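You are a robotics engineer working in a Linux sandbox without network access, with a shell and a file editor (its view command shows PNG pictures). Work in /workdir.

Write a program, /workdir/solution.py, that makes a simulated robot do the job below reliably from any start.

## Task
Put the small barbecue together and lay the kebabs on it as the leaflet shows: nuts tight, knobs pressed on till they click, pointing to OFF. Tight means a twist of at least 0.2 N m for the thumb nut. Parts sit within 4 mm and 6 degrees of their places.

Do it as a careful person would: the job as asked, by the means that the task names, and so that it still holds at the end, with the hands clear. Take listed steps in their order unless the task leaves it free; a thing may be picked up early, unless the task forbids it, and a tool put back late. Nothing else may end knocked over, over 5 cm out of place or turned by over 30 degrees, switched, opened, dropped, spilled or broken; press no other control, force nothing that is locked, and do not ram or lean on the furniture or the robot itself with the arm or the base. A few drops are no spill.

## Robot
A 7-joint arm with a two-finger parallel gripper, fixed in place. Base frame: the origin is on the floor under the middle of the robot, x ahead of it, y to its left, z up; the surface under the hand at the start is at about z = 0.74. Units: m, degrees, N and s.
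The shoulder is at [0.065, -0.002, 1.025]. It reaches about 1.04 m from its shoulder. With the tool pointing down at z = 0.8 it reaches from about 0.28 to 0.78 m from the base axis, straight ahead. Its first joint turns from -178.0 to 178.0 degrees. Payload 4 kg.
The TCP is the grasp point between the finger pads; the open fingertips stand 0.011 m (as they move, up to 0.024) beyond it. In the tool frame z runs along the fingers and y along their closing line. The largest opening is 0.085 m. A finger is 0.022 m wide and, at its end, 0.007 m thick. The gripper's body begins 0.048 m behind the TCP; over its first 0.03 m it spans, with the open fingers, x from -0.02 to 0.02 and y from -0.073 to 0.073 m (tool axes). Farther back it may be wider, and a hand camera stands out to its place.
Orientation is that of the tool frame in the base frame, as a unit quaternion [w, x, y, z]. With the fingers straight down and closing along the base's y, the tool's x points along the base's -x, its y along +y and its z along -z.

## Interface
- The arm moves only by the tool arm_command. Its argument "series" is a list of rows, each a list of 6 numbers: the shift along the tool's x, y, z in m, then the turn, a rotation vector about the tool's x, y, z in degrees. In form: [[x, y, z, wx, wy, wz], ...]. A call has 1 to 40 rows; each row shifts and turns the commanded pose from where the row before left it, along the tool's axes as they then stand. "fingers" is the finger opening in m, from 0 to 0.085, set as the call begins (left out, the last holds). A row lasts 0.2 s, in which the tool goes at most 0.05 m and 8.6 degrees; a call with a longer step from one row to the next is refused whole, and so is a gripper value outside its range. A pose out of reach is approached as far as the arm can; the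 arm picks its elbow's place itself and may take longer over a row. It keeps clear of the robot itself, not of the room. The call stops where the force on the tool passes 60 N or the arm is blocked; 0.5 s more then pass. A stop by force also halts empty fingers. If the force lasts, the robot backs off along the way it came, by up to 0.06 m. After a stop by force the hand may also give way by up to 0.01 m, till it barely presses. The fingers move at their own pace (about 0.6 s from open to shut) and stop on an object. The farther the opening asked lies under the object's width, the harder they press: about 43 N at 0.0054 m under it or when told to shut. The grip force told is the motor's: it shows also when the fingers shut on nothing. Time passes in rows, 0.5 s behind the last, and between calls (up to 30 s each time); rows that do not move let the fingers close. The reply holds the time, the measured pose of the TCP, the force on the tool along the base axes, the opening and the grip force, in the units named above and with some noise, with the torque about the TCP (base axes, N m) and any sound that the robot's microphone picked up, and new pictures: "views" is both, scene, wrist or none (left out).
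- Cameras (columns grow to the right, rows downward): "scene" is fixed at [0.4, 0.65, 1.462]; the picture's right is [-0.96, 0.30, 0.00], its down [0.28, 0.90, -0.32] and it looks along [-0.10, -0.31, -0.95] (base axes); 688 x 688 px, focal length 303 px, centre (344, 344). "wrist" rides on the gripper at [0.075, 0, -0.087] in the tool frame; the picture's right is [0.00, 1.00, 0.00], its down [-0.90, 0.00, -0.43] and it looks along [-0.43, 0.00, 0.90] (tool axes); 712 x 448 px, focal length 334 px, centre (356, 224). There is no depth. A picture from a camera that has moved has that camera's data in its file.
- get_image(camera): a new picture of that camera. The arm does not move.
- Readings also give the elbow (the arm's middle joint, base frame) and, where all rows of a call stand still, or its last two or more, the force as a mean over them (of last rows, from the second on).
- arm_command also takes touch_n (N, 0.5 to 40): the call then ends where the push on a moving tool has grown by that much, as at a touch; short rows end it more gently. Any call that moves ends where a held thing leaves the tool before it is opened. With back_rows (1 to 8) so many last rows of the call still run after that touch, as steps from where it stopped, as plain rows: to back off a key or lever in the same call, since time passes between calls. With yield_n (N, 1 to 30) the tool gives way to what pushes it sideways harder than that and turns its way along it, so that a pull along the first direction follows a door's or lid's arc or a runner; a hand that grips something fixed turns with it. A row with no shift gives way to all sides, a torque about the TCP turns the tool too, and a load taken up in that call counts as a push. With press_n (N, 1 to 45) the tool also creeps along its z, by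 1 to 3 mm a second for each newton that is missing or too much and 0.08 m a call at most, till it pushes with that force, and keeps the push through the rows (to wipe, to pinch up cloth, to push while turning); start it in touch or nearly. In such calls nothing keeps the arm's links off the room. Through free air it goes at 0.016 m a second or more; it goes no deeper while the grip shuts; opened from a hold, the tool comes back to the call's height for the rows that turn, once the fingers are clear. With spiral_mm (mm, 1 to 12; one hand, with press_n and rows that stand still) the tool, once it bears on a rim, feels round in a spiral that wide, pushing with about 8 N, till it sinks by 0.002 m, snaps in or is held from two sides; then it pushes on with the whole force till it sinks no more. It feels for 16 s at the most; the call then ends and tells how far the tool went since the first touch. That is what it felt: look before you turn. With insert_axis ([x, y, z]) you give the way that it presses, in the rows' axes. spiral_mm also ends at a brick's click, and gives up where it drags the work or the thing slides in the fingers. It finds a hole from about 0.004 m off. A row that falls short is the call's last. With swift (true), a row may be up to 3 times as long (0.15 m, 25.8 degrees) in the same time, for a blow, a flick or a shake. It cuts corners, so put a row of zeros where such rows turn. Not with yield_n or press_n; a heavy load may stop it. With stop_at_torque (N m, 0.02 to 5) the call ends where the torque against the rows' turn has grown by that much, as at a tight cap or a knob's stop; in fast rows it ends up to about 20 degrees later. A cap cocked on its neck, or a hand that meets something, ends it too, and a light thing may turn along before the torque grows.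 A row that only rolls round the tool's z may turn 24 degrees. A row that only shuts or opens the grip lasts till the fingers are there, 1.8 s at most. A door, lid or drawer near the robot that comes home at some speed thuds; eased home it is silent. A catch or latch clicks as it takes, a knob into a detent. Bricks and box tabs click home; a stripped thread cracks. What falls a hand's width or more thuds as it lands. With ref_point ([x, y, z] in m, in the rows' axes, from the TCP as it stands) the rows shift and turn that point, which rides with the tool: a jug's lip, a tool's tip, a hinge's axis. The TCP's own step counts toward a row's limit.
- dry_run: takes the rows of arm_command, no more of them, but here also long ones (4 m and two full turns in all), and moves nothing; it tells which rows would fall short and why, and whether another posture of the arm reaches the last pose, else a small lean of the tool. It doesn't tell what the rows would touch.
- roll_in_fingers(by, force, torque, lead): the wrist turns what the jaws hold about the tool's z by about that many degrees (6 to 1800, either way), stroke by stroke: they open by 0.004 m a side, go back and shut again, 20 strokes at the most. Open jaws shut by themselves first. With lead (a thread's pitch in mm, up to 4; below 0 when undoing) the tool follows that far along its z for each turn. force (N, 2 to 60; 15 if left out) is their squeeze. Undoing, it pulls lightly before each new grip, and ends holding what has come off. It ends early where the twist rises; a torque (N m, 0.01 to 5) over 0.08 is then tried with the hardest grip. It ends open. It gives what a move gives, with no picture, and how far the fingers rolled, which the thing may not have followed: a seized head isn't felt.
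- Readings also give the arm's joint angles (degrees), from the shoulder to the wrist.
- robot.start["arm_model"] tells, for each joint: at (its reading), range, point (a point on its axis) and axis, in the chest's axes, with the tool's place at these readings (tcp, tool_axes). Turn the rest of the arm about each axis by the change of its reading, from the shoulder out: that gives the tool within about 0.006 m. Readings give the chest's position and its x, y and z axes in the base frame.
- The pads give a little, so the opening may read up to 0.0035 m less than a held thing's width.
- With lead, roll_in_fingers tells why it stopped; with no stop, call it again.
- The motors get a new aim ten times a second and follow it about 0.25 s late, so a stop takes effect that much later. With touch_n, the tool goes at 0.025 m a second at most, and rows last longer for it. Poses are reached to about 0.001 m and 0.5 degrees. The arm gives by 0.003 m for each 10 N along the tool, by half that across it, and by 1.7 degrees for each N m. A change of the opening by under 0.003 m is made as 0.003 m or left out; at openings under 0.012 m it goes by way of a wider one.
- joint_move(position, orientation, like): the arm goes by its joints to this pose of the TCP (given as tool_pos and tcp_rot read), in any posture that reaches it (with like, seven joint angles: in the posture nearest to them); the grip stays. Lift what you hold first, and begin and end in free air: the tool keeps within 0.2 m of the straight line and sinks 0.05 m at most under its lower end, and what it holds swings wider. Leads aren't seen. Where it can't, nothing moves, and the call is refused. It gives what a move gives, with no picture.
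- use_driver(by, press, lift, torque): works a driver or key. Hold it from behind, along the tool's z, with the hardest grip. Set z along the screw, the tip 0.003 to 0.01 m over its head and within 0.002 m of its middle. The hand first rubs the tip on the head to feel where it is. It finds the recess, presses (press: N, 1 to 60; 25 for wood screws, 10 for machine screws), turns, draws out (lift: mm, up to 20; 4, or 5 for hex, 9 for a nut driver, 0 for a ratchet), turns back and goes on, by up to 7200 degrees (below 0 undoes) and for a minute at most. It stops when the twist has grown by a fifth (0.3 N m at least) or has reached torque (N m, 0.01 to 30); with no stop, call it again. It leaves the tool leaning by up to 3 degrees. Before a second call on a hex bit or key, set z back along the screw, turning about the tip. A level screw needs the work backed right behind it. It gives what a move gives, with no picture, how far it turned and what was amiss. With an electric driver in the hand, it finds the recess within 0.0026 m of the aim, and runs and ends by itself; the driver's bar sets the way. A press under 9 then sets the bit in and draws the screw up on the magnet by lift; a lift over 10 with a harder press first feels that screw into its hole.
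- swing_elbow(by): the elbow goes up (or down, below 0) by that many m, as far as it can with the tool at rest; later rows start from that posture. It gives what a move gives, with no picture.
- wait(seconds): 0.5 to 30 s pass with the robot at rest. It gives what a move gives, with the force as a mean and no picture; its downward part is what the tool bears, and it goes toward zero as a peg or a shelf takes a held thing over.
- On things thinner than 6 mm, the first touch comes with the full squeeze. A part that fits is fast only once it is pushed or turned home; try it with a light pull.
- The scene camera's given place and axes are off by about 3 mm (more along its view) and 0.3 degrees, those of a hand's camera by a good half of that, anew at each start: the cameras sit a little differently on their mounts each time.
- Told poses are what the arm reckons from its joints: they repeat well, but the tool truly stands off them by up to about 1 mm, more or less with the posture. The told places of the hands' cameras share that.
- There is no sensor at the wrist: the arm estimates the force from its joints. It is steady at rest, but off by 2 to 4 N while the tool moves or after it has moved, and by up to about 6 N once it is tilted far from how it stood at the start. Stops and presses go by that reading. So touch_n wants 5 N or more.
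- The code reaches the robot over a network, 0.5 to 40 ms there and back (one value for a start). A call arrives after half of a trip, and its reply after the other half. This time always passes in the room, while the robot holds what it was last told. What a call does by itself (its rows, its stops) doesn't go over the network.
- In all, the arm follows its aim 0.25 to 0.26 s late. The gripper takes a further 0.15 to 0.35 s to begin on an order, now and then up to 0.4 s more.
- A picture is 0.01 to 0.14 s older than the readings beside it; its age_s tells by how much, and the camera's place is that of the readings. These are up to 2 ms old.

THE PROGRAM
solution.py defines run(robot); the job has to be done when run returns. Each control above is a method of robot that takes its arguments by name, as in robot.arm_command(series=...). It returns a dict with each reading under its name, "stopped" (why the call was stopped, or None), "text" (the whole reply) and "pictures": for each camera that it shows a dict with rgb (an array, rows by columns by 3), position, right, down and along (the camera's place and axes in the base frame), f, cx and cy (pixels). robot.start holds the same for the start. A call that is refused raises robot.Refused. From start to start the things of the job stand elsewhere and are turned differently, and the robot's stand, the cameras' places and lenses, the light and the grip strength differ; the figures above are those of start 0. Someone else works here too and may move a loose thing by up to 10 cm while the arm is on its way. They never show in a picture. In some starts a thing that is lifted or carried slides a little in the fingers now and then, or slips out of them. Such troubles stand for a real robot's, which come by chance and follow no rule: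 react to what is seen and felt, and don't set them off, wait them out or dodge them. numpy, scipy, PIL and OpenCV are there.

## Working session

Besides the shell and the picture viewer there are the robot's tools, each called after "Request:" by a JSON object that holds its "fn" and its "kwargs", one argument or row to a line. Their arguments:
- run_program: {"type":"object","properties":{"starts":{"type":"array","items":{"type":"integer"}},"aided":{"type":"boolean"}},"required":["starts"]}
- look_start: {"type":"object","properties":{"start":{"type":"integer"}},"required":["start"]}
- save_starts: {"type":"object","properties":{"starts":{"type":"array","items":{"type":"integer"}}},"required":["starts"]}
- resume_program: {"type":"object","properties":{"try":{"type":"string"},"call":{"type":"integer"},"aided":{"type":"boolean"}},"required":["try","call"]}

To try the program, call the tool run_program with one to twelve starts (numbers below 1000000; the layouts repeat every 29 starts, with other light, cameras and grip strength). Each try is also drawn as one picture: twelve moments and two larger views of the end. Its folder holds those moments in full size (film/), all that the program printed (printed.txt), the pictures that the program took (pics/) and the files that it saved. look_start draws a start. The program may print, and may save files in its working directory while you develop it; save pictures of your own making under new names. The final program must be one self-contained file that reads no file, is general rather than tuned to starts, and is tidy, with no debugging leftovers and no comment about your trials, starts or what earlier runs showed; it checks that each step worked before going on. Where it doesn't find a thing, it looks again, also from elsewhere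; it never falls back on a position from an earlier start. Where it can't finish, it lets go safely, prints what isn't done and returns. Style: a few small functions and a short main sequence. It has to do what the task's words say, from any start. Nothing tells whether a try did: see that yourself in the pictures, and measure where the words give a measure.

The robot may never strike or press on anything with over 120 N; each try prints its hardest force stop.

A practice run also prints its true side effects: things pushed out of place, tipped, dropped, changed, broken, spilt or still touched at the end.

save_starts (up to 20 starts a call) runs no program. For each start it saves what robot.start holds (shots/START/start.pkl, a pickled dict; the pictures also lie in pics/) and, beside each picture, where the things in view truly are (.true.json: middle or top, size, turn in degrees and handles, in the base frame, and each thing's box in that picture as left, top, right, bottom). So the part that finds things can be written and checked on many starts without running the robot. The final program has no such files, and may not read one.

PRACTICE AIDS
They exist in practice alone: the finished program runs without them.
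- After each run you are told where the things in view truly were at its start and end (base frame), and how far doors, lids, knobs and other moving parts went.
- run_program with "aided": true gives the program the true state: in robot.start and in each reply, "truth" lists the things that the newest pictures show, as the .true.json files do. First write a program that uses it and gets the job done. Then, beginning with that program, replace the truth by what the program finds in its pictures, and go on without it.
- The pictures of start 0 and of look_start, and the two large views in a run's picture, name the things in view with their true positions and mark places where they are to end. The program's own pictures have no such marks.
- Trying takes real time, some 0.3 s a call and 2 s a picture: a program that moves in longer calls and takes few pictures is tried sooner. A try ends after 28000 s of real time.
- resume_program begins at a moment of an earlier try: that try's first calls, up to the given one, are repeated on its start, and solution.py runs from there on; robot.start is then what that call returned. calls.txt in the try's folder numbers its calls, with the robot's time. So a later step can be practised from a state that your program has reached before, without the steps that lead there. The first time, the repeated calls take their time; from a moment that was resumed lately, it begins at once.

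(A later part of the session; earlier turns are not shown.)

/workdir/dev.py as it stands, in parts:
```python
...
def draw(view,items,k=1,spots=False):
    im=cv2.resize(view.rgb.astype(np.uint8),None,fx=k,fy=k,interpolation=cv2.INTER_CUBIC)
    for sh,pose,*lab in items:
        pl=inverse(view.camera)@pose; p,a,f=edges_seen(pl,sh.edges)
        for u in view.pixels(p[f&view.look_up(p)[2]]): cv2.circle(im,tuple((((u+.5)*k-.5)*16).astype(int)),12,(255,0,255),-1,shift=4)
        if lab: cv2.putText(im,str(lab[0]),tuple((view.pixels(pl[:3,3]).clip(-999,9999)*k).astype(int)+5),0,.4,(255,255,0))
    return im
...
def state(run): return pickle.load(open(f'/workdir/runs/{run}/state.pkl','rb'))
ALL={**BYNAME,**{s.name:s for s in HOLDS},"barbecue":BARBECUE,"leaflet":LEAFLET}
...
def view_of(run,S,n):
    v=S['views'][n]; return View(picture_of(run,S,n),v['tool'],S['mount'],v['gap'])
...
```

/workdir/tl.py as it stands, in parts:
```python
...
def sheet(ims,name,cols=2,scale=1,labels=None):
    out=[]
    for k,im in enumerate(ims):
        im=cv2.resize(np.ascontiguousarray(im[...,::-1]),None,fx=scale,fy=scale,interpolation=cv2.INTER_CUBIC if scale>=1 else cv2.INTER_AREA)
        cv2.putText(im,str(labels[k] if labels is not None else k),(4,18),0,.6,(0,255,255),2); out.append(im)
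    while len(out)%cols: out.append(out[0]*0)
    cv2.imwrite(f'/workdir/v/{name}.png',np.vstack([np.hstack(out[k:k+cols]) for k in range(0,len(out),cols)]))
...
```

```bash
cd /workdir && cat src/g_job.py; cat x_topple.py
```

```text
# ---------------------------------------------------------------- the job

@dataclass(eq=False)
class Step:
    shape: Shape
    where: str
    seat: np.ndarray                    # in the barbecue's frame
    hover: float                        # how far over the seat the part is lined up
    play: tuple = (0.004, 3)            # how high and how tilted it may stand when it is let go


TRAVEL = {NUT: 0.006, KNOB: 0.002}      # how far a part goes on once it rests on its seat
THREAD_PITCH_MM, NUT_TORQUE, KNOB_HEIGHT, KEBAB_GRIP = 1.0, 0.3, 0.0205, 17
STEPS = [
    *(Step(BURNER, where, frame(0, y, 0.026), 0.067, (0.013, 10)) for where, y in BAYS.items()),
    *(Step(COVER, where, frame(0, y, 0.0505), 0.043) for where, y in BAYS.items()),
    *(Step(RAIL, where, frame(x, 0, RIM, rz=90), 0.026) for where, x in RAILS.items()),
    *(Step(NUT, f"{row} {side}", frame(x, y, 0.095), 0.014, (0.004, 8))
      for (row, x), (side, y) in product(RAILS.items(), STUDS.items())),
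    *(Step(KNOB, where, frame(STEM_X, y, 0.045), 0.016, (0.004, 8)) for where, y in BAYS.items()),
    Step(LAMB, "outer left", frame(-0.034, 0.075, 0.092), 0.02),
    Step(LAMB, "inner left", frame(-0.034, 0.025, 0.092), 0.02),
    Step(CHICKEN, "inner right", frame(-0.034, -0.025, 0.092), 0.02),
    Step(CHICKEN, "outer right", frame(-0.034, -0.075, 0.092), 0.02),
]
SAFE_HEIGHT, CLOSE_LIFT, DETOUR = 1.07, 0.045, 30
SHORT_STROKE, CLEAR_HOLES = 120, 0.03


class Fitter:
    """Finds the parts, takes them and fits them."""

    def __init__(self, robot):
        self.arm, self.world = Arm(robot), World()
        self.held = None                # the thing in the jaws, with its pose in the tool's frame
        self.anchor = None              # that pose when it was gripped or last slid

    # ---- getting about and looking round

    def travel(self, goal, floor=0.0):
        body = hand(self.arm.gap).hull
        if self.held:
            body = np.vstack([body, carry(self.held.pose, self.held.shape.hull)])
        outward, inward = route(self.arm.polar, to_polar(goal), body, self.world.things(), floor)
        if self.arm.follow(outward):
            self.arm.place_elbow(goal)
            if self.arm.follow(inward):
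                return
        raise Setback(self.arm.reply["stopped"] or "the arm does not reach there")

    def look_from(self, pose):
        self.travel(into_reach(pose), SAFE_HEIGHT)
        return self.arm.look()

    def lookouts(self, places):
        """Views from high over places (x, y, lean) in the barbecue's frame."""
        for x, y, lean in places:
            pose = self.world.barbecue @ frame(x, y, SAFE_HEIGHT - TABLE_Z, ry=-lean) @ FACE_DOWN
            with suppress(Setback):
                yield self.look_from(pose)

    def looks_at(self, pose, distance):
        """Views of a place from several sides."""
        point = pose[:3, 3]
        for turn, lean in ((0, 15), (70, 15), (-70, 15), (0, 40)):
            with suppress(Setback):
                self.travel(viewpoint(point, azimuth(point) + turn, lean, distance, self.arm.mount))
                yield self.arm.look()

    def find_barbecue(self):
        found, start = spot_barbecue(self.arm.overlook()), self.arm.polar[0]
        for turn in (0, 40, 80, -40, -80):
            if not found:
                view = self.look_from(from_polar(start + turn, 0.45, SAFE_HEIGHT, 0, -25, 0))
                found = spot_barbecue(view) or spot_barbecue(self.arm.overlook())
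        if not found:
            raise Setback("no barbecue in sight")
        return found.pose

    def get_bearings(self):
        """Finds the barbecue, the leaflet and the parts, and the camera's true place on the hand."""
        world, arm = self.world, self.arm
        arm.rise(max(0.0, SAFE_HEIGHT - arm.pose[2, 3]))
        arm.place_elbow(arm.pose)
        world.barbecue = self.find_barbecue()
        views = list(self.lookouts([(-0.12, 0.38, 5), (-0.12, 0.38, 35), (-0.12, -0.38, 35), (-0.12, -0.38, 5),
                                    (-0.12, 0, 5), (-0.05, 0, 32)]))
        leaflets = (spot_leaflet(view, world.barbecue) for view in reversed(views))
        leaflet = next(filter(None, leaflets), None) or spot_leaflet(arm.overlook(), world.barbecue)
        if not leaflet:
            raise Setback("no leaflet in sight")
        world.fixed = [Thing(BARBECUE, world.barbecue), leaflet]
        middle = carry(world.barbecue, (-0.03, 0, 0.06))
        for turn, distance in ((-100, 0.27), (0, 0.22), (100, 0.27)):
            with suppress(Setback):
                self.travel(viewpoint(middle, azimuth(middle) + turn, 12, distance, arm.mount))
                views.append(arm.look())
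        arm.mount, world.barbecue = calibrate(views, world.barbecue, arm.mount)
        world.fixed[0].pose = world.barbecue
        for view in views:
            view.camera = view.tool @ arm.mount
            world.update(view)
        world.surveys = views

    def find(self, step):
        """The part for a step that is easiest to take, with its grasp; looks round if none is known."""
        world = self.world
        missed = [thing for thing in world.missed if thing.shape.part is step.shape][-2:]
        views = chain(*(self.looks_at(thing.pose, 0.34) for thing in reversed(missed)),
                      self.lookouts([(x, y, lean) for x, lean in ((-0.1, 25), (0.08, 25), (-0.2, 8))
                                     for y in (0, 0.25, 0.5, -0.25, -0.5)]))
        for _ in range(40):
            choices = [(*self.best_grasp(thing, step), thing) for thing in world.loose
                       if thing.shape.part is step.shape]
            cost, grasp, thing = min(choices, key=lambda choice: choice[0], default=(np.inf, None, None))
            if cost < np.inf and not thing.doubtful:
                return thing, grasp
            if cost < np.inf:
                self.examine(thing)
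                continue
            view = next(views, None)
            if view is None:
                break
            world.upset.add(step.shape)
            world.update(view)
        raise DeadEnd(f"no {step.shape.name} is found that the hand can take")

    def examine(self, thing):
        """Looks closely at a part that may have fallen, to tell which way up it lies."""
        world, part = self.world, thing.shape.part
        for view in self.looks_at(thing.pose, 0.2):
            world.loose.remove(thing)
            world.discover(view, part)
            near = [other for other in world.loose
                    if other.shape.part is part and apart(other.pose, thing.pose) < 0.02]
            if near:
                near[0].doubtful = False
                if part is BURNER:
                    near[0].shape = self.roll_of(near[0].pose, view)
                return
            world.loose.append(thing)
        world.forget(thing)

    def roll_of(self, pose, from_above):
        """The shape of a burner that lies there, told by where its holes are."""
        views = [from_above]
        for side in SIDES:
            if hole_pattern(from_above, pose) < CLEAR_HOLES:
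                beside = carry(pose, (0, side * 0.13, 0))
                turn = azimuth(beside) + wrap(heading(pose) - azimuth(beside), 180)
                with suppress(Setback):
                    self.travel(viewpoint(beside, turn, 15, 0.17, self.arm.mount))
                    views.append(self.arm.look())
        poses = [fit(view, BURNER.alone, pose, flat(0.001, 0.5))[0] for view in views]
        scores = {shape: max(hole_pattern(view, seen @ shape.rest) for view, seen in zip(views, poses))
                  for shape in (BURNER, *ROLLED_BURNERS)}
        scores[ROLLED_BURNERS[1]] = CLEAR_HOLES / 2
        return max(scores, key=scores.get)

    # ---- choosing how to hold

    def best_seat(self, step, grasp, but=None):
        """The effort of fitting a part held so, and the seat's pose that goes with it."""
        things, opening = self.world.things(but), HOLDS[step.shape].opening
        return min(((effort(self.world.barbecue @ seat @ grasp, step.hover, opening, things), seat)
                    for seat in likenesses(step.shape, step.seat)), key=lambda choice: choice[0])

    def best_grasp(self, thing, step):
        """The cheapest grasp; one that needs setting the part down again as it lies costs a DETOUR."""
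        shape, things, best = thing.shape, self.world.things(but=thing), (np.inf, None)
        tools = thing.pose @ np.array([grasp.approach for grasp in grasps(shape)])
        for grasp in compress(grasps(shape), promising(tools, HOLDS[shape].opening, things)):
            cost = grasp.cost
            if cost < best[0] and shape.then:
                cost += DETOUR * (tipped(shape, grasp.closed) is None)
            if cost < best[0]:
                cost += effort(thing.pose @ grasp.approach, CLOSE_LIFT, HOLDS[shape].opening, things)
            if cost < best[0] and not shape.then:
                cost += min(self.best_seat(step, grasp.closed, but=thing)[0], DETOUR)
            if cost < best[0]:
                best = cost, grasp
        return best

    # ---- taking and letting go

    def pick(self, step):
        """Takes a part for the step; a toppled one then counts as the shape that it is to be laid down in."""
        arm, world = self.arm, self.world
        thing, grasp = self.find(step)
        self.travel(into_reach(shifted(thing.pose @ grasp.approach, 0.14 * UP)))
        world.update(arm.look())
        thing, grasp = self.find(step)
        shape, hold, expected = thing.shape, HOLDS[thing.shape], thing.pose
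        arm.jaws(hold.opening)
        self.travel(thing.pose @ shifted(grasp.approach, CLOSE_LIFT * hold.base[:3, 2]))
        world.update(arm.look(), wanted=thing)
        if thing not in world.loose or apart(thing.pose, expected) > 0.008:
            raise Setback("it is no longer where it was")
        arm.settle(thing.pose @ shifted(grasp.approach, 0.03 * hold.base[:3, 2]))
        world.forget(thing)
        if not arm.move(thing.pose @ grasp.approach, 0.005, touch_n=10):
            raise Setback("the fingers met something on their way down")
        self.grip(shape)
        if not self.holds(shape) or arm.gap > hold.width + 0.006:
            raise Setback("the jaws did not get it")
        self.take_as(shape, grasp.closed)
        arm.rise(0.02, 0.005)
        self.inspect()
        if shape.then and tipped(shape, grasp.closed) is not None:
            turn = tipped(shape, grasp.closed) @ inverse(grasp.closed)
            self.take_as(shape.then, turn @ inverse(self.held.pose))

    def take_as(self, shape, grasp):
        self.held = Thing(shape, inverse(grasp))
        self.anchor = self.held.pose

    def grip(self, shape):
        """Shuts the jaws; a kebab gets the lightest squeeze under which it does not sag."""
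        if shape not in (LAMB, CHICKEN):
            return self.arm.jaws(0)
        opening = 0.0146
        while opening > 0.009:
            self.arm.jaws(HOLDS[shape].width + 0.006)
            self.arm.jaws(opening)
            if not 1 < self.arm.reply["grip_force"] < KEBAB_GRIP:
                return
            opening -= 0.0005 + 0.0001 * (KEBAB_GRIP - self.arm.reply["grip_force"])

    def holds(self, shape):
        return self.arm.reply["grip_force"] > 4 and self.arm.gap > HOLDS[shape].width - 0.003

    def inspect(self):
        """Takes a picture and measures how the held part sits in the jaws now."""
        held = self.held
        if not self.holds(held.shape):
            raise Setback("it slipped out of the jaws")
        view, grasp = self.arm.look(), inverse(self.anchor)
        pads = frame(*carry(grasp, (0, 0, fingertip(self.arm.gap) - 0.008)), rz=heading(grasp @ frame(rz=90)) - 90)
        spin = 0 if held.shape.period == 1 else 10 if held.shape is KNOB else 0.2
        sag = 3 if held.shape in (LAMB, CHICKEN) else 0.7
        pose, quality, slid = refit(view, held.shape, view.tool @ self.anchor, (0.001, 0.0007, 0.0008, 0.7, sag, spin),
                                    (0.007, 0.002, 0.005, 4, 12, 2 * spin), self.world.fixed, pads)
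        if quality < PLAUSIBLE:
            raise Setback("it is not seen in the jaws")
        held.pose = inverse(view.tool) @ pose
        if slid:
            self.anchor = held.pose
        return view

    def release(self, opening):
        """Opens the jaws and takes the hand up and away."""
        self.held = None
        self.arm.jaws(opening)
        self.arm.rise(0.08)
        self.arm.jaws(OPEN)

    def set_down(self, step):
        """Lays the held part on a free spot from which it is easy to take for what comes next."""
        arm, world, shape, grasp = self.arm, self.world, self.held.shape, inverse(self.held.pose)
        things, opening, now = world.things(), arm.gap + 0.008, arm.pose @ self.held.pose
        laid = lying(shape, grasp, arm.gap)
        poses = [frame(*place, rz=turn) for place in table_places(0.03) for turn in range(0, 360, 20)
                 if 0.25 < np.linalg.norm(place[:2] - SHOULDER[:2]) < 0.68]
        poses.sort(key=lambda pose: apart(pose, now) + abs(wrap(heading(pose) - heading(now))) / 900)
        footprint = grid(*(span(half + 0.025, 4) for half in shape.hull.max(axis=0)[:2]), 0)
        for room, most in ((0.05, 12), (0.03, 20), (0.015, np.inf)):
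            for pose in poses:
                if (in_reach(pose @ laid @ grasp) and clearance(carry(pose, shape.hull), things, room) >= room
                        and world.on_table(carry(pose, footprint))
                        and effort(shifted(pose @ laid @ grasp, 0.003 * UP), CLOSE_LIFT, opening, things) < 3
                        and self.best_grasp(Thing(shape, pose), step)[0] < most):
                    return self.lay_down(pose, laid, opening)
        raise Setback("no free spot to set it down")

    def lay_down(self, pose, laid, opening):
        arm, shape = self.arm, self.held.shape
        self.travel(shifted(pose @ laid @ inverse(self.held.pose), 0.02 * UP))
        if not self.holds(shape):
            raise Setback("it slipped out of the jaws")
        self.lower(0.021)
        self.held = None
        arm.jaws(opening)
        arm.move(arm.pose @ frame(z=-0.04), 0.008)
        self.release(opening)
        self.world.loose.append(Thing(shape, pose))

    # ---- fitting

    def line_up(self, step, seat):
        """Brings the held part exactly over its seat; gives the seat's pose as seen from there."""
        arm, held = self.arm, self.held
        self.travel(into_reach(shifted(self.world.barbecue @ seat, (step.hover + 0.03) * UP) @ inverse(held.pose)))
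        for _ in range(5):
            view = self.inspect()
            part = view.tool @ held.pose
            target = self.world.barbecue_in(view, [Thing(held.shape, part)]) @ seat
            hover = shifted(target, step.hover * UP)
            error = numbers(inverse(hover) @ part)
            if (abs(error) < (0.0006, 0.0006, 0.003, 1.5, 1.5, 1.5 if held.shape in (NUT, KNOB) else 0.25)).all():
                break
            if self.best_seat(step, inverse(held.pose))[0] == np.inf:
                raise Setback("it has slid too far in the jaws")
            arm.move(hover @ inverse(part) @ arm.aim)
        return target

    def lower(self, depth):
        self.arm.move(shifted(self.arm.aim, -(depth + 0.001) * UP), 0.004, touch_n=8)

    def height_over(self, target):
        return (self.arm.pose @ self.held.pose)[2, 3] - target[2, 3]

    def insert(self, step, target):
        """Lowers the held part into its seat, and feels for the way in if it catches."""
        arm, held = self.arm, self.held
        self.lower(self.height_over(target))
        if self.height_over(target) > 0.004 and held.shape in (RAIL, NUT, KNOB):
            arm.press(8, spiral_mm=3)
        if held.shape not in (NUT, KNOB):
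            with suppress(Setback):
                self.inspect()
        error = abs(numbers(inverse(target) @ arm.pose @ held.pose))
        if not self.holds(held.shape) or error[2] > step.play[0] or error[3:5].max() > step.play[1]:
            raise Setback("it does not go into its seat")

    def put_in(self, step, seat):
        """Seats the held part, aiming a little aside if it catches; gives the seat's pose."""
        for aside in (0, 0.0012, -0.0012):
            target = self.line_up(step, seat @ frame(aside))
            with suppress(Setback):
                self.insert(step, target)
                return target
            self.arm.rise(step.hover)
        raise Setback("it does not go into its seat")

    def click_on(self, target, clicks):
        """Lets go of the knob on its stem and presses on its top until it clicks."""
        arm = self.arm
        top = arm.pose @ self.held.pose @ frame(z=KNOB_HEIGHT)
        arm.press(10)
        self.held = None
        arm.jaws(HOLDS[KNOB].opening)
        if arm.clicks == clicks:
            arm.rise(0.04)
            arm.jaws(0)
            pose = self.upright(top[:3, 3], heading(target) + 180, fingertip(0))
            self.travel(shifted(pose, 0.015 * UP))
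            arm.settle(shifted(pose, 0.008 * UP))
            arm.move(shifted(pose, -0.004 * UP), 0.002, touch_n=8)
            for force in (18, 27, 36, 45):
                if arm.clicks == clicks:
                    arm.press(force, 8)
            if arm.clicks == clicks:
                arm.move(shifted(arm.pose, -0.0025 * UP), 0.0005)
        arm.rise(0.03)
        if arm.clicks == clicks:
            raise DeadEnd("the knob does not click")

    def upright(self, point, turn, depth):
        """The most upright tool pose in reach with the point that deep along the fingers."""
        poses = (frame(*point, rz=azimuth(point)) @ frame(ry=-lean) @ frame(rz=wrap(turn - azimuth(point), 180))
                 @ FACE_DOWN @ frame(z=-depth) for lean in range(0, 30, 2))
        pose = next(filter(in_reach, poses), None)
        if pose is None:
            raise Setback("it is out of reach")
        return pose

    def screw_down(self, target):
        """Runs the nut down its stud until it is tight; a hand that has to lean takes short strokes."""
        arm = self.arm
        self.held = None
        pose = self.upright(carry(target, (0, 0, 0.01)), azimuth(target[:3, 3]), 0.018)
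        leans = slant(pose) > 1
        for stroke in range(30 if leans else 8):
            if leans or not stroke:
                sunk = min(stroke * SHORT_STROKE / 360 * THREAD_PITCH_MM / 1000, TRAVEL[NUT])
                start = shifted(pose, (0.002 * leans - sunk) * UP) @ frame(rz=-leans * SHORT_STROKE / 2)
                arm.jaws(HOLDS[NUT].opening + 0.004 * leans)
                arm.follow(between(arm.polar, to_polar(start), 0.01, 7))
                arm.settle(start)
            arm.call("roll_in_fingers", by=SHORT_STROKE if leans else 1800, force=15, torque=NUT_TORQUE,
                     lead=THREAD_PITCH_MM)
            arm.aim = arm.pose
            if "rose to the torque" in arm.reply["text"]:
                return
        raise DeadEnd("the nut does not get tight")

    def confirm(self, step, seat):
        """Checks in a picture that the part sits in its seat."""
        spin = {NUT: 0, KNOB: 8}.get(step.shape, 1)
        for view in chain([self.arm.look()], self.looks_at(self.world.barbecue @ seat, 0.22)):
            target = self.world.barbecue_in(view) @ seat
            pose, quality, _ = refit(view, step.shape, target, (0.002, 0.002, 0.001, 1, 0.7, spin),
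                                     (0.01, 0.005, 0.004, 4, 3, 2 * spin), self.world.fixed)
            error = abs(numbers(inverse(target) @ pose))
            if quality > CONVINCING and np.linalg.norm(error[:3]) < 0.003 and error[3:].max() < 4:
                self.world.fixed.append(Thing(step.shape, self.world.barbecue @ seat))
                return
            if quality > CONVINCING and step.shape not in TRAVEL:
                self.world.loose.append(Thing(step.shape, pose))
                raise Setback("it sits askew")
        raise Setback("it is not seen in its seat")

    def fetch(self, step):
        """Gets a part into the jaws so that it can be fitted, regripping as needed; gives its seat."""
        for _ in range(8):
            if not self.held:
                self.pick(step)
            if self.held.shape is step.shape:
                cost, seat = self.best_seat(step, inverse(self.held.pose))
                if cost < np.inf:
                    return seat
            self.set_down(step)
        raise Setback("no grip suits its seat")

    def attempt(self, step):
        seat = self.fetch(step)
        clicks = self.arm.clicks
        target = self.put_in(step, seat)
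        if step.shape is KNOB:
            self.click_on(target, clicks)
        if step.shape is NUT:
            self.screw_down(target)
        self.release(HOLDS[step.shape].opening)
        self.confirm(step, shifted(seat, -TRAVEL.get(step.shape, 0) * UP))

    def recover(self, step):
        """Gets the hand free after a setback; a part still held is set down, to be taken afresh."""
        arm, world = self.arm, self.world
        if self.held and self.holds(self.held.shape):
            with suppress(Setback):
                return self.set_down(step)
        if self.held and not self.holds(self.held.shape):
            world.missed.append(Thing(step.shape, shifted(arm.pose, (TABLE_Z - arm.pose[2, 3]) * UP)))
            self.held = None
        if not self.held:
            world.upset.add(step.shape)
            self.release(max(arm.gap, HOLDS[step.shape].opening))
            world.update(arm.look())

    def do(self, step):
        for _ in range(8):
            try:
                return self.attempt(step)
            except Setback as setback:
                print(f"{step.shape.name}, {step.where}: {setback}")
                self.recover(step)
        raise DeadEnd(f"the {step.where} {step.shape.name} could not be fitted")

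    def withdraw(self):
        self.arm.rise(max(0.0, SAFE_HEIGHT - self.arm.pose[2, 3]))


def run(robot):
    fitter, open_steps = Fitter(robot), list(STEPS)
    try:
        fitter.get_bearings()
        while open_steps:
            fitter.do(open_steps[0])
            open_steps.pop(0)
    except (Setback, DeadEnd) as trouble:
        print(f"Stopped: {trouble}. Not done:", ", ".join(f"{s.where} {s.shape.name}" for s in open_steps))
    fitter.withdraw()
_parts = {s: s.part for s in HOLDS}
Shape.part = property(lambda s: _parts.get(s, s))
TRAVEL[NUT] = 0
def _noscrew(s, t): s.held = None
Fitter.screw_down = _noscrew
def _only(f, step, thing):
    """pick this very thing and set it down"""
    bg = f.best_grasp
    f.best_grasp = lambda t, st: bg(t, st) if (t is thing or t not in f.world.loose) else (np.inf, None)
    try: f.pick(step)
    finally: del f.best_grasp
def _topple(f, part, kind, rng):
    w, arm = f.world, f.arm
    step = next(s for s in STEPS if s.shape is part)
    mid = {BURNER: STANDING_BURNER, COVER: STANDING_COVER}.get(part) or TOPPLED[part][0]
    if part is not RAIL: part.then = mid
    try:
        thing = min((t for t in w.loose if t.shape is part and t not in _done), key=lambda t: f.best_grasp(t, step)[0])
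        for _ in range(2):
            _only(f, step, thing)
            if part is RAIL or f.held.shape is mid: break
            f.set_down(step); thing = w.loose[-1]
    finally: part.then = None
    if part is RAIL:
        ld = f.lay_down
        def drop(pose, laid, opening):
            ways = [shifted(pose, .035 * UP) @ frame(rx=a) @ inverse(f.held.pose) for a in (68, -68)]
            f.travel(min(ways, key=lambda p: effort(p, .04, .02, w.things()) + abs(np.linalg.norm(wrist_offset(p)) - .45))); f.release(.03); w.loose.append(Thing(RAIL, pose))
        f.lay_down = drop
        try: f.set_down(step)
        finally: del f.lay_down
    else:
        f.set_down(step)
        if kind:
            thing = w.loose[-1]; f.world.update(arm.look())
            if part is COVER: HOLDS[mid] = replace(HOLDS[mid], along=(0.015,)); grasps.cache_clear(); mid.then = OVERTURNED_FLAT
            else: thing.pose = thing.pose @ frame(rz=kind)
            up = w.update
            if part in (NUT, KNOB): w.update = lambda *a, **k: None; f.inspect = lambda: None
            try:
                _only(f, step, thing); f.set_down(step)
            finally:
                w.update = up; f.__dict__.pop("inspect", None)
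                if part is COVER: HOLDS[mid] = replace(HOLDS[mid], along=(-0.002,)); grasps.cache_clear(); mid.then = COVER
    t = w.loose[-1]; _done.append(t); t.seen_from = -1
    for d in (.2, .34): next(f.looks_at(t.pose, d), None)
    _log("TOPPLED", part.name, kind, _state["n"], [(x["tilt"], x["centre"]) for x in _TRUTH.get(_state["n"], []) if x["name"] == part.name])
OVERTURNED_FLAT = replace(COVER, name="flat over", rest=frame(z=.0273, rx=180)); HOLDS[OVERTURNED_FLAT] = HOLDS[COVER]; _parts[OVERTURNED_FLAT] = COVER
_done = []
def _run(robot):
    f = Fitter(robot); f.get_bearings(); rng = np.random.default_rng(int(abs(f.world.barbecue[0, 3]) * 1e6))
    for part, kind in ((BURNER, rng.choice([90, 180, 270])), (COVER, 180), (RAIL, 0), (NUT, 0), (NUT, 180), (KNOB, 0), (KNOB, 180)):
        try: _topple(f, part, kind, rng)
        except (Setback, DeadEnd) as e:
            print("topple failed", part.name, kind, e)
            if f.held: f.release(.07)
    _dump(f); _log("PHASE2")
    for t in _done:
        if t in f.world.loose: f.world.forget(t)
        f.world.upset.add(t.shape.part)
    for step in STEPS[:12]:
        try: f.do(step)
        except (Setback, DeadEnd) as e: print("DEAD", step.where, step.shape.name, e)
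```

```bash
cd /workdir && cat dev.py sv.py lg.py tt.py ed.py; for r in runs/018*; do echo $r; ls $r/pics | wc -l; grep -E "TOPPLED|PHASE2|SETBACK in (pick|set_down|find)|laid" $r/log.txt | cut -c1-210 | head -42; done
```

```text
import glob,time,types,sys
from tl import load,sheet,crop,pickle,json
def build(upto='y'): return ''.join(open(f).read() for f in sorted(glob.glob('/workdir/src/*.py')) if f.split('/')[-1][0]<=upto)
open('/workdir/core.py','w').write(build())
from core import *
MOUNT0=frame(.07547,.00025,-.08815)@frame(ry=-25.5)@frame(rz=90)
def draw(view,items,k=1,spots=False):
    im=cv2.resize(view.rgb.astype(np.uint8),None,fx=k,fy=k,interpolation=cv2.INTER_CUBIC)
    for sh,pose,*lab in items:
        pl=inverse(view.camera)@pose; p,a,f=edges_seen(pl,sh.edges)
        for u in view.pixels(p[f&view.look_up(p)[2]]): cv2.circle(im,tuple((((u+.5)*k-.5)*16).astype(int)),12,(255,0,255),-1,shift=4)
        if lab: cv2.putText(im,str(lab[0]),tuple((view.pixels(pl[:3,3]).clip(-999,9999)*k).astype(int)+5),0,.4,(255,255,0))
    return im
BYNAME={s.name:s for s in COUNTS}
def true_thing(t):
    s=BYNAME[t['name']]; yaw=t['yaw']+(0 if s is RAIL else 90)
    return Thing(s,frame(*t['centre'][:2],t['foot_top_z'][0],rz=yaw))
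def pic(run,n,kind='wrist'):
    f=glob.glob(f'/workdir/runs/{run}/pics/{n:03d}_{kind}.png')[0]
    p=json.load(open(f[:-3]+'json')); p['rgb']=cv2.imread(f)[...,::-1].copy(); return p
def wrist_ids(run): return sorted(int(f.split('/')[-1][:3]) for f in glob.glob(f'/workdir/runs/{run}/pics/*_wrist.png'))
def state(run): return pickle.load(open(f'/workdir/runs/{run}/state.pkl','rb'))
ALL={**BYNAME,**{s.name:s for s in HOLDS},"barbecue":BARBECUE,"leaflet":LEAFLET}
def picture_of(run,S,n):
    ids=wrist_ids(run)[1:]; ns=sorted(m for m,v in S['views'].items() if v['tool'] is not None)
    return pic(run,ids[ns.index(n)])
def view_of(run,S,n):
    v=S['views'][n]; return View(picture_of(run,S,n),v['tool'],S['mount'],v['gap'])
def fits_of(S,n,name): return [(p,q,sp,g) for m,a,p,q,sp,g in S['fits'] if m==n and a==name]
# show logged fits: sv.py run scale cols call...
from dev import *
run=sys.argv[1]; k=float(sys.argv[2]); cols=int(sys.argv[3]); S=state(run); ids=wrist_ids(run); out=[];lab=[]
ALL={**BYNAME,**{s.name:s for s in HOLDS},"barbecue":BARBECUE,"leaflet":LEAFLET}
for n in map(int,sys.argv[4:]):
    v=view_of(run,S,n); last={}
    for m,name,p,q,sp,g in S['fits']:
        if m==n and q>last.get(name,(0,-1))[1]+.05: last[name]=(p,q)
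    out.append(draw(v,[(ALL[a],v.camera@p,round(q,2)) for a,(p,q) in last.items()],k)); lab.append(n)
sheet(out,'a',cols,1,lab)
import sys,re
run=sys.argv[1]; a,b=float(sys.argv[2]),float(sys.argv[3]); keep=sys.argv[4] if len(sys.argv)>4 else '.'
for l in open(f'/workdir/runs/{run}/log.txt'):
    try: t=float(l.split()[0])
    except: continue
    if a<=t<=b and re.search(keep,l):
        l=re.sub(r' j\[.*?\]','',l) if 'J' not in keep else l
        l=re.sub(r'stops so far: \d+ ?','',l).replace('the commanded pose is now the measured one','')
        print(re.sub(r' +',' ',l.replace(', ',',').strip())[:230])
# condensed log with the truth of the part concerned: tt.py RUN t0 t1 partname [regex]
import sys,re,pickle
run,a,b,name=sys.argv[1],float(sys.argv[2]),float(sys.argv[3]),sys.argv[4]; keep=sys.argv[5] if len(sys.argv)>5 else 'found|laid|SETBACK in (pick|line_up|set_down|confirm|insert)|heard|stopped|TOPPLED|loose'
T=pickle.load(open(f'/workdir/runs/{run}/state.pkl','rb'))['truth']; last=0; old=set()
for l in open(f'/workdir/runs/{run}/log.txt'):
    t=float(l.split()[0]); m=re.search(r'#(\d+)',l)
    if m:
        for n in range(last+1,int(m[1])):
            for x in T.get(n,[]):
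                k=(tuple(x['centre']),x.get('tilt'))
                if name in x['name'] and k not in old:
                    old.add(k)
                    if a<=t<=b: print('   T',n,*x['centre'],'yaw',x['yaw'],'tilt',x.get('tilt'),'foot',x['foot_top_z'][0])
        last=int(m[1])
    if a<=t<=b and re.search(keep,l):
        l=re.sub(r' j\[.*?\]','',l); l=re.sub(r'stops so far: \d+ ?|; the commanded.*|the force on the tool ','',l)
        print(re.sub(r' +',' ',l.replace(', ',',').replace('.0,',',').replace('.0]',']').strip())[:190])
def sub(f,a,b):
    f='/workdir/'+(f if f.endswith('hook.py') else 'src/'+f)
    s=open(f).read(); assert s.count(a)==1,(f,a,s.count(a)); open(f,'w').write(s.replace(a,b))
def cut(f,a,b,new):
    f='/workdir/src/'+f; s=open(f).read(); assert s.count(a)==1,(f,a,s.count(a)); i=s.index(a); j=s.index(b,i+1) if b else len(s); open(f,'w').write(s[:i]+new+s[j:])
runs/018_start100
336
   93.7   laid burner tube on end [330.0, 320.0, 740.0, -0.0, -0.0, -160.0] [0.0, 0.0, 0.0, 0.0, 0.0, 0.0]
  109.0 SETBACK in pick it is no longer where it was
  149.1   laid flame cover on end [690.0, 230.0, 740.0, 0.0, 0.0, 100.0] [0.0, 0.0, 0.0, 0.0, 0.0, 0.0]
  330.9 TOPPLED skewer rail 0 160 [(0, [0.581, 0.43, 0.755]), (0, [0.631, 0.272, 0.755])]
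  374.1   laid thumb nut on its side [360.0, -280.0, 740.0, -0.0, -0.0, -120.0] [0.0, 0.0, 2.6, 0.0, 0.0, 0.0]
  385.8 TOPPLED thumb nut 0 184 [(0, [0.311, -0.108, 0.748]), (0, [0.425, 0.328, 0.748]), (0, [0.67, -0.18, 0.748]), (0, [0.375, -0.267, 0.748])]
  436.3   laid thumb nut on its side [360.0, 410.0, 740.0, 0.0, 0.0, 120.0] [0.0, 0.0, 0.0, 0.0, 0.0, 0.0]
  478.0   laid thumb nut [360.0, 440.0, 740.0, 0.0, 0.0, 0.0] [0.0, 0.0, 2.2, 0.0, 0.0, 0.0]
  486.1 TOPPLED thumb nut 180 235 [(0, [0.311, -0.108, 0.748]), (180, [0.361, 0.44, 0.748]), (0, [0.67, -0.18, 0.748]), (0, [0.375, -0.267, 0.748])]
  532.0   laid gas knob on its side [330.0, 200.0, 740.0, 0.0, 0.0, 40.0] [0.0, 0.0, 0.1, 0.0, 0.0, 0.0]
  540.3 TOPPLED gas knob 0 261 [(0, [0.734, -0.28, 0.75]), (90, [0.333, 0.2, 0.756])]
  581.5   laid gas knob on its side [660.0, -310.0, 740.0, -0.0, -0.0, -160.0] [0.0, 0.0, 0.0, 0.0, 0.0, 0.0]
  619.8   laid gas knob on its side [600.0, -340.0, 740.0, -0.0, -0.0, -100.0] [0.0, 0.0, 0.0, 0.0, 0.0, 0.0]
  625.1 TOPPLED gas knob 180 304 [(100, [0.6, -0.338, 0.756]), (90, [0.333, 0.2, 0.756])]
  625.1 PHASE2
  764.9 SETBACK in set_down stopped in row 6: the held thing left the tool; the commanded pose is now the measured one
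 1128.0   laid thumb nut on its side [360.0, 440.0, 740.0, 0.0, 0.0, 20.0] [0.0, 0.0, 2.5, 0.0, 0.0, 0.0]
 1128.9 SETBACK in pick the arm does not reach there
runs/018_start109
54
   98.0   laid burner tube on end [240.0, 560.0, 740.0, 0.0, 0.0, -20.0] [0.0, 0.0, 0.0, 0.0, 0.0, 0.0]
  138.6   laid burner tube [300.0, 620.0, 740.0, 0.0, 0.0, 160.0] [0.0, 0.0, 1.6, 0.0, 0.0, 0.0]
  145.7 TOPPLED burner tube 90 68 [(90, [0.299, 0.62, 0.75]), (0, [0.389, 0.259, 0.75])]
  204.0   laid flame cover [540.0, -460.0, 740.0, 0.0, 0.0, 0.0] [0.0, 0.0, 0.0, 0.0, 0.0, 0.0]
  246.2   laid flame cover [540.0, -460.0, 740.0, 0.0, 0.0, 0.0] [0.0, 0.0, 0.0, 0.0, 0.0, 0.0]
runs/018_start91
448
   91.2   laid burner tube on end [390.0, 320.0, 740.0, 0.0, 0.0, 0.0] [0.0, 0.0, 0.0, 0.0, 0.0, 0.0]
  109.3 SETBACK in pick it is not seen in the jaws
  159.6   laid flame cover [450.0, 290.0, 740.0, 0.0, 0.0, 80.0] [0.0, 0.0, 0.0, 0.0, 0.0, 0.0]
  192.2   laid flame cover on end [450.0, 320.0, 740.0, 0.0, 0.0, 120.0] [0.0, 0.0, 0.0, 0.0, 0.0, 0.0]
  354.9 SETBACK in set_down no free spot to set it down
  426.1   laid thumb nut on its side [390.0, 200.0, 740.0, 0.0, 0.0, 0.0] [0.0, 0.0, 2.7, 0.0, 0.0, 0.0]
  436.0 TOPPLED thumb nut 0 203 [(0, [0.368, 0.082, 0.748]), (0, [0.371, 0.203, 0.748]), (0, [0.378, -0.265, 0.748]), (0, [0.74, -0.016, 0.748])]
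  475.3   laid thumb nut on its side [360.0, -310.0, 740.0, 0.0, 0.0, -20.0] [0.0, 0.0, 2.6, 0.0, 0.0, 0.0]
  518.7   laid thumb nut [360.0, -340.0, 740.0, 0.0, 0.0, 100.0] [0.0, 0.0, 2.2, 0.0, 0.0, 0.0]
  524.6 TOPPLED thumb nut 180 247 [(0, [0.368, 0.082, 0.748]), (0, [0.371, 0.203, 0.748]), (180, [0.361, -0.34, 0.748]), (0, [0.74, -0.016, 0.748])]
  567.7   laid gas knob on its side [420.0, -250.0, 740.0, -0.0, -0.0, -160.0] [0.0, 0.0, 0.0, 0.0, 0.0, 0.0]
  575.8 TOPPLED gas knob 0 273 [(0, [0.39, -0.072, 0.75]), (90, [0.419, -0.25, 0.756])]
  611.5   laid gas knob [480.0, 260.0, 740.0, 0.0, 0.0, 40.0] [0.0, 0.0, 0.0, 0.0, 0.0, 0.0]
  615.9 SETBACK in pick the arm does not reach there
  615.9 PHASE2
 1274.7 SETBACK in pick it is not seen in the jaws
 1290.5   laid gas knob on its side [420.0, -250.0, 740.0, 0.0, 0.0, -20.0] [0.0, 0.0, 0.0, 0.0, 0.0, 0.0]
 1322.6   laid gas knob [420.0, -250.0, 740.0, 0.0, 0.0, 20.0] [0.0, 0.0, 0.0, 0.0, 0.0, 0.0]
 1338.1 SETBACK in pick it is not seen in the jaws
 1352.8   laid gas knob [420.0, -250.0, 740.0, 0.0, 0.0, 20.0] [0.0, 0.0, 0.0, 0.0, 0.0, 0.0]
 1358.9 SETBACK in pick it is no longer where it was
 1405.7   laid gas knob on its side [390.0, -220.0, 740.0, 0.0, 0.0, 100.0] [0.0, 0.0, 0.0, 0.0, 0.0, 0.0]
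 1429.0 SETBACK in pick it is not seen in the jaws
 1446.8   laid gas knob on its side [390.0, -220.0, 740.0, 0.0, 0.0, 100.0] [0.0, 0.0, 0.0, 0.0, 0.0, 0.0]
 1467.3 SETBACK in pick it is not seen in the jaws
 1485.4   laid gas knob on its side [390.0, -220.0, 740.0, 0.0, 0.0, 100.0] [0.0, 0.0, 0.0, 0.0, 0.0, 0.0]
 1505.6 SETBACK in pick it is not seen in the jaws
 1523.4   laid gas knob on its side [390.0, -220.0, 740.0, 0.0, 0.0, 100.0] [0.0, 0.0, 0.0, 0.0, 0.0, 0.0]
 1542.9 SETBACK in pick it is not seen in the jaws
 1560.5   laid gas knob on its side [390.0, -220.0, 740.0, 0.0, 0.0, 100.0] [0.0, 0.0, 0.0, 0.0, 0.0, 0.0]
 1580.2 SETBACK in pick it is not seen in the jaws
 1597.9   laid gas knob on its side [390.0, -220.0, 740.0, 0.0, 0.0, 100.0] [0.0, 0.0, 0.0, 0.0, 0.0, 0.0]
```

```bash
cd /workdir && python3 tt.py 018_start100 60 200 "" 'found|laid|SETBACK|heard|stopped|TOPPLED' | grep -vE "T .*tilt (0|None) " | head -30; echo; python3 lg.py 018_start100 85 112 | head -30; python3 lg.py 018_start91 95 112 | head -30
```

```text
62.5 found burner tube [392.5,238.9,740,0,0,173.5] grasp [9,-0,26.2,64.5,-0,168] 5.5
93.7 laid burner tube on end [330,320,740,-0,-0,-160] [0,0,0,0,0,0]
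93.7 found burner tube on end [331.1,319.7,740,0,0,110] grasp [-16,0,104.2,-0,-42,-0] 5.5
   T 44 0.33 0.32 0.819 yaw -70.0 tilt 90 foot 0.74
103.1 found burner tube on end [331.1,319.7,740,0,0,110] grasp [-16,0,104.2,-0,-42,-0] 5.5
109.0 SETBACK in pick it is no longer where it was
109.0 found flame cover [612.2,153.1,740,0,0,170.1] grasp [51.8,-0,24.7,64.5,-0,168] 7.3
117.1 found flame cover [613.3,152.7,740,0,0,170.1] grasp [51.8,-0,24.7,64.5,-0,168] 7.3
   T 55 0.419 0.352 0.75 yaw -70.0 tilt 180 foot 0.74
149.1 laid flame cover on end [690,230,740,0,0,100] [0,0,0,0,0,0]
   T 73 0.69 0.23 0.819 yaw -170.0 tilt 90 foot 0.74

86.1 #39 arm_ 5 {'fingers': 0.026} p[0.345,0.3249,0.8272] F[-1.5,-3.0,0.9] g0.0267/0.0
87.8 #40 arm_ 6 {} p[0.3722,0.3351,0.8531] F[-1.1,-2.2,-0.7] g0.0267/0.1
89.3 #41 arm_ 5 {'fingers': 0.026} p[0.3722,0.3349,0.8531] F[-1.1,-2.3,-0.8] g0.0267/0.0
91.4 #42 arm_ 7 {} p[0.3723,0.3348,0.9314] F[-1.2,-3.1,-1.8] g0.0267/0.1
93.7 #43 arm_ 5 {'fingers': 0.085} p[0.3724,0.3347,0.9316] F[-1.3,-3.0,-1.7] g0.0853/0.0
93.7 laid burner tube on end [330.0,320.0,740.0,-0.0,-0.0,-160.0] [0.0,0.0,0.0,0.0,0.0,0.0]
93.7 pick left burner tube
93.7 find left burner tube
93.7 found burner tube on end [331.1,319.7,740.0,0.0,0.0,110.0] grasp [-16.0,0.0,104.2,-0.0,-42.0,-0.0] 5.5
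99.8 #45 arm_ 27 {} p[0.3361,0.3053,0.9837] F[-0.5,-1.9,0.2] g0.0853/0.1
103.1 #46 join 0 {'position': [0.33632390347370583,0.30501481251402074,0.9839290871041312],'orientation': [-0.2926714368017956,0.5361159487474336,0.7645907630288614,0.2057281815161824],'like': [17.687818475721052,30.0,0.0,80.0,0.0
103.1 find left burner tube
103.1 found burner tube on end [331.1,319.7,740.0,0.0,0.0,110.0] grasp [-16.0,0.0,104.2,-0.0,-42.0,-0.0] 5.5
105.3 #48 arm_ 5 {'fingers': 0.034} p[0.3365,0.3049,0.9841] F[-0.6,-0.5,-0.1] g0.0345/0.0
106.5 #49 arm_ 3 {} p[0.3363,0.3045,0.949] F[0.3,-2.0,0.2] g0.0345/0.2
107.8 #50 join 0 {'position': [0.3364239034737058,0.30461481251402067,0.949079087104131],'orientation': [-0.29280958495053644,0.5358698585119618,0.7649526920246099,0.20482534184950593],'like': [17.65800068789447,30.0,0.0,80.0,0.0,
109.0 #51 arm_ 3 {} p[0.336,0.3043,0.8893] F[0.3,-0.2,0.7] g0.0345/0.1
109.0 SETBACK in pick it is no longer where it was
109.0 pick left flame cover
109.0 find left flame cover
109.0 found flame cover [612.2,153.1,740.0,0.0,0.0,170.1] grasp [51.8,-0.0,24.7,64.5,-0.0,168.0] 7.3
97.4 #45 arm_ 27 {} p[0.3904,0.3366,0.9842] F[1.0,0.5,0.3] g0.0853/0.1
97.4 find left burner tube
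97.4 found burner tube on end [390.6,321.3,740.0,-0.0,-0.0,-90.1] grasp [-16.0,-0.0,104.2,-64.5,-0.0,168.0] 5.5
99.7 #47 arm_ 5 {'fingers': 0.034} p[0.3903,0.3365,0.9842] F[1.0,0.4,0.3] g0.0337/0.1
100.8 #48 arm_ 3 {} p[0.3912,0.3372,0.9488] F[1.2,0.4,0.4] g0.0337/0.0
102.2 #49 arm_ 4 {} p[0.3906,0.3369,0.8889] F[1.1,-0.3,0.4] g0.0337/0.0
103.4 #51 arm_ 2 {} p[0.3909,0.3381,0.8742] F[-0.3,0.0,0.0] g0.0337/0.1
105.5 #52 arm_ 8 {'touch_n': 10} p[0.3908,0.3376,0.8439] F[1.3,-0.1,1.4] g0.0337/0.0
107.6 #53 arm_ 5 {'fingers': 0.0} p[0.3908,0.3376,0.8441] F[1.1,0.3,1.6] g0.018/42.9
109.3 #54 arm_ 6 {} p[0.3911,0.338,0.8646] F[0.9,-0.6,-2.6] g0.018/42.6
109.3 inspect
109.3 fit 55 burner tube on end [-0.7,-0.4,-0.0,-0.1,0.1,-0.0] 0.31
109.3 fit 55 burner tube on end [-3.4,-0.4,0.0,-0.1,1.1,-0.0] 0.31
109.3 SETBACK in inspect it is not seen in the jaws
109.3 SETBACK in pick it is not seen in the jaws
111.6 #56 arm_ 5 {'fingers': 0.07} p[0.3911,0.3378,0.8642] F[0.8,-0.7,-1.6] g0.0704/0.0
```

```bash
cd /workdir && cat > a.py <<'E'
from dev import *
out=[];lab=[]
for run,ns in (('018_start100',(44,47,52,55)),('018_start91',(50,55))):
    S=state(run)
    for n in ns:
        v=view_of(run,S,n); last={}
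        for m,name,p,q,sp,g in S['fits']:
            if m==n and 'end' in name and q>last.get(name,(0,-1))[1]+.05: last[name]=(p,q)
        out.append(draw(v,[(ALL[a],v.camera@p,round(q,2)) for a,(p,q) in last.items()],.9)); lab.append(f'{run} {n}')
sheet(out,'a',2,1,lab)
E
python3 a.py
```

```text
(no output)
```

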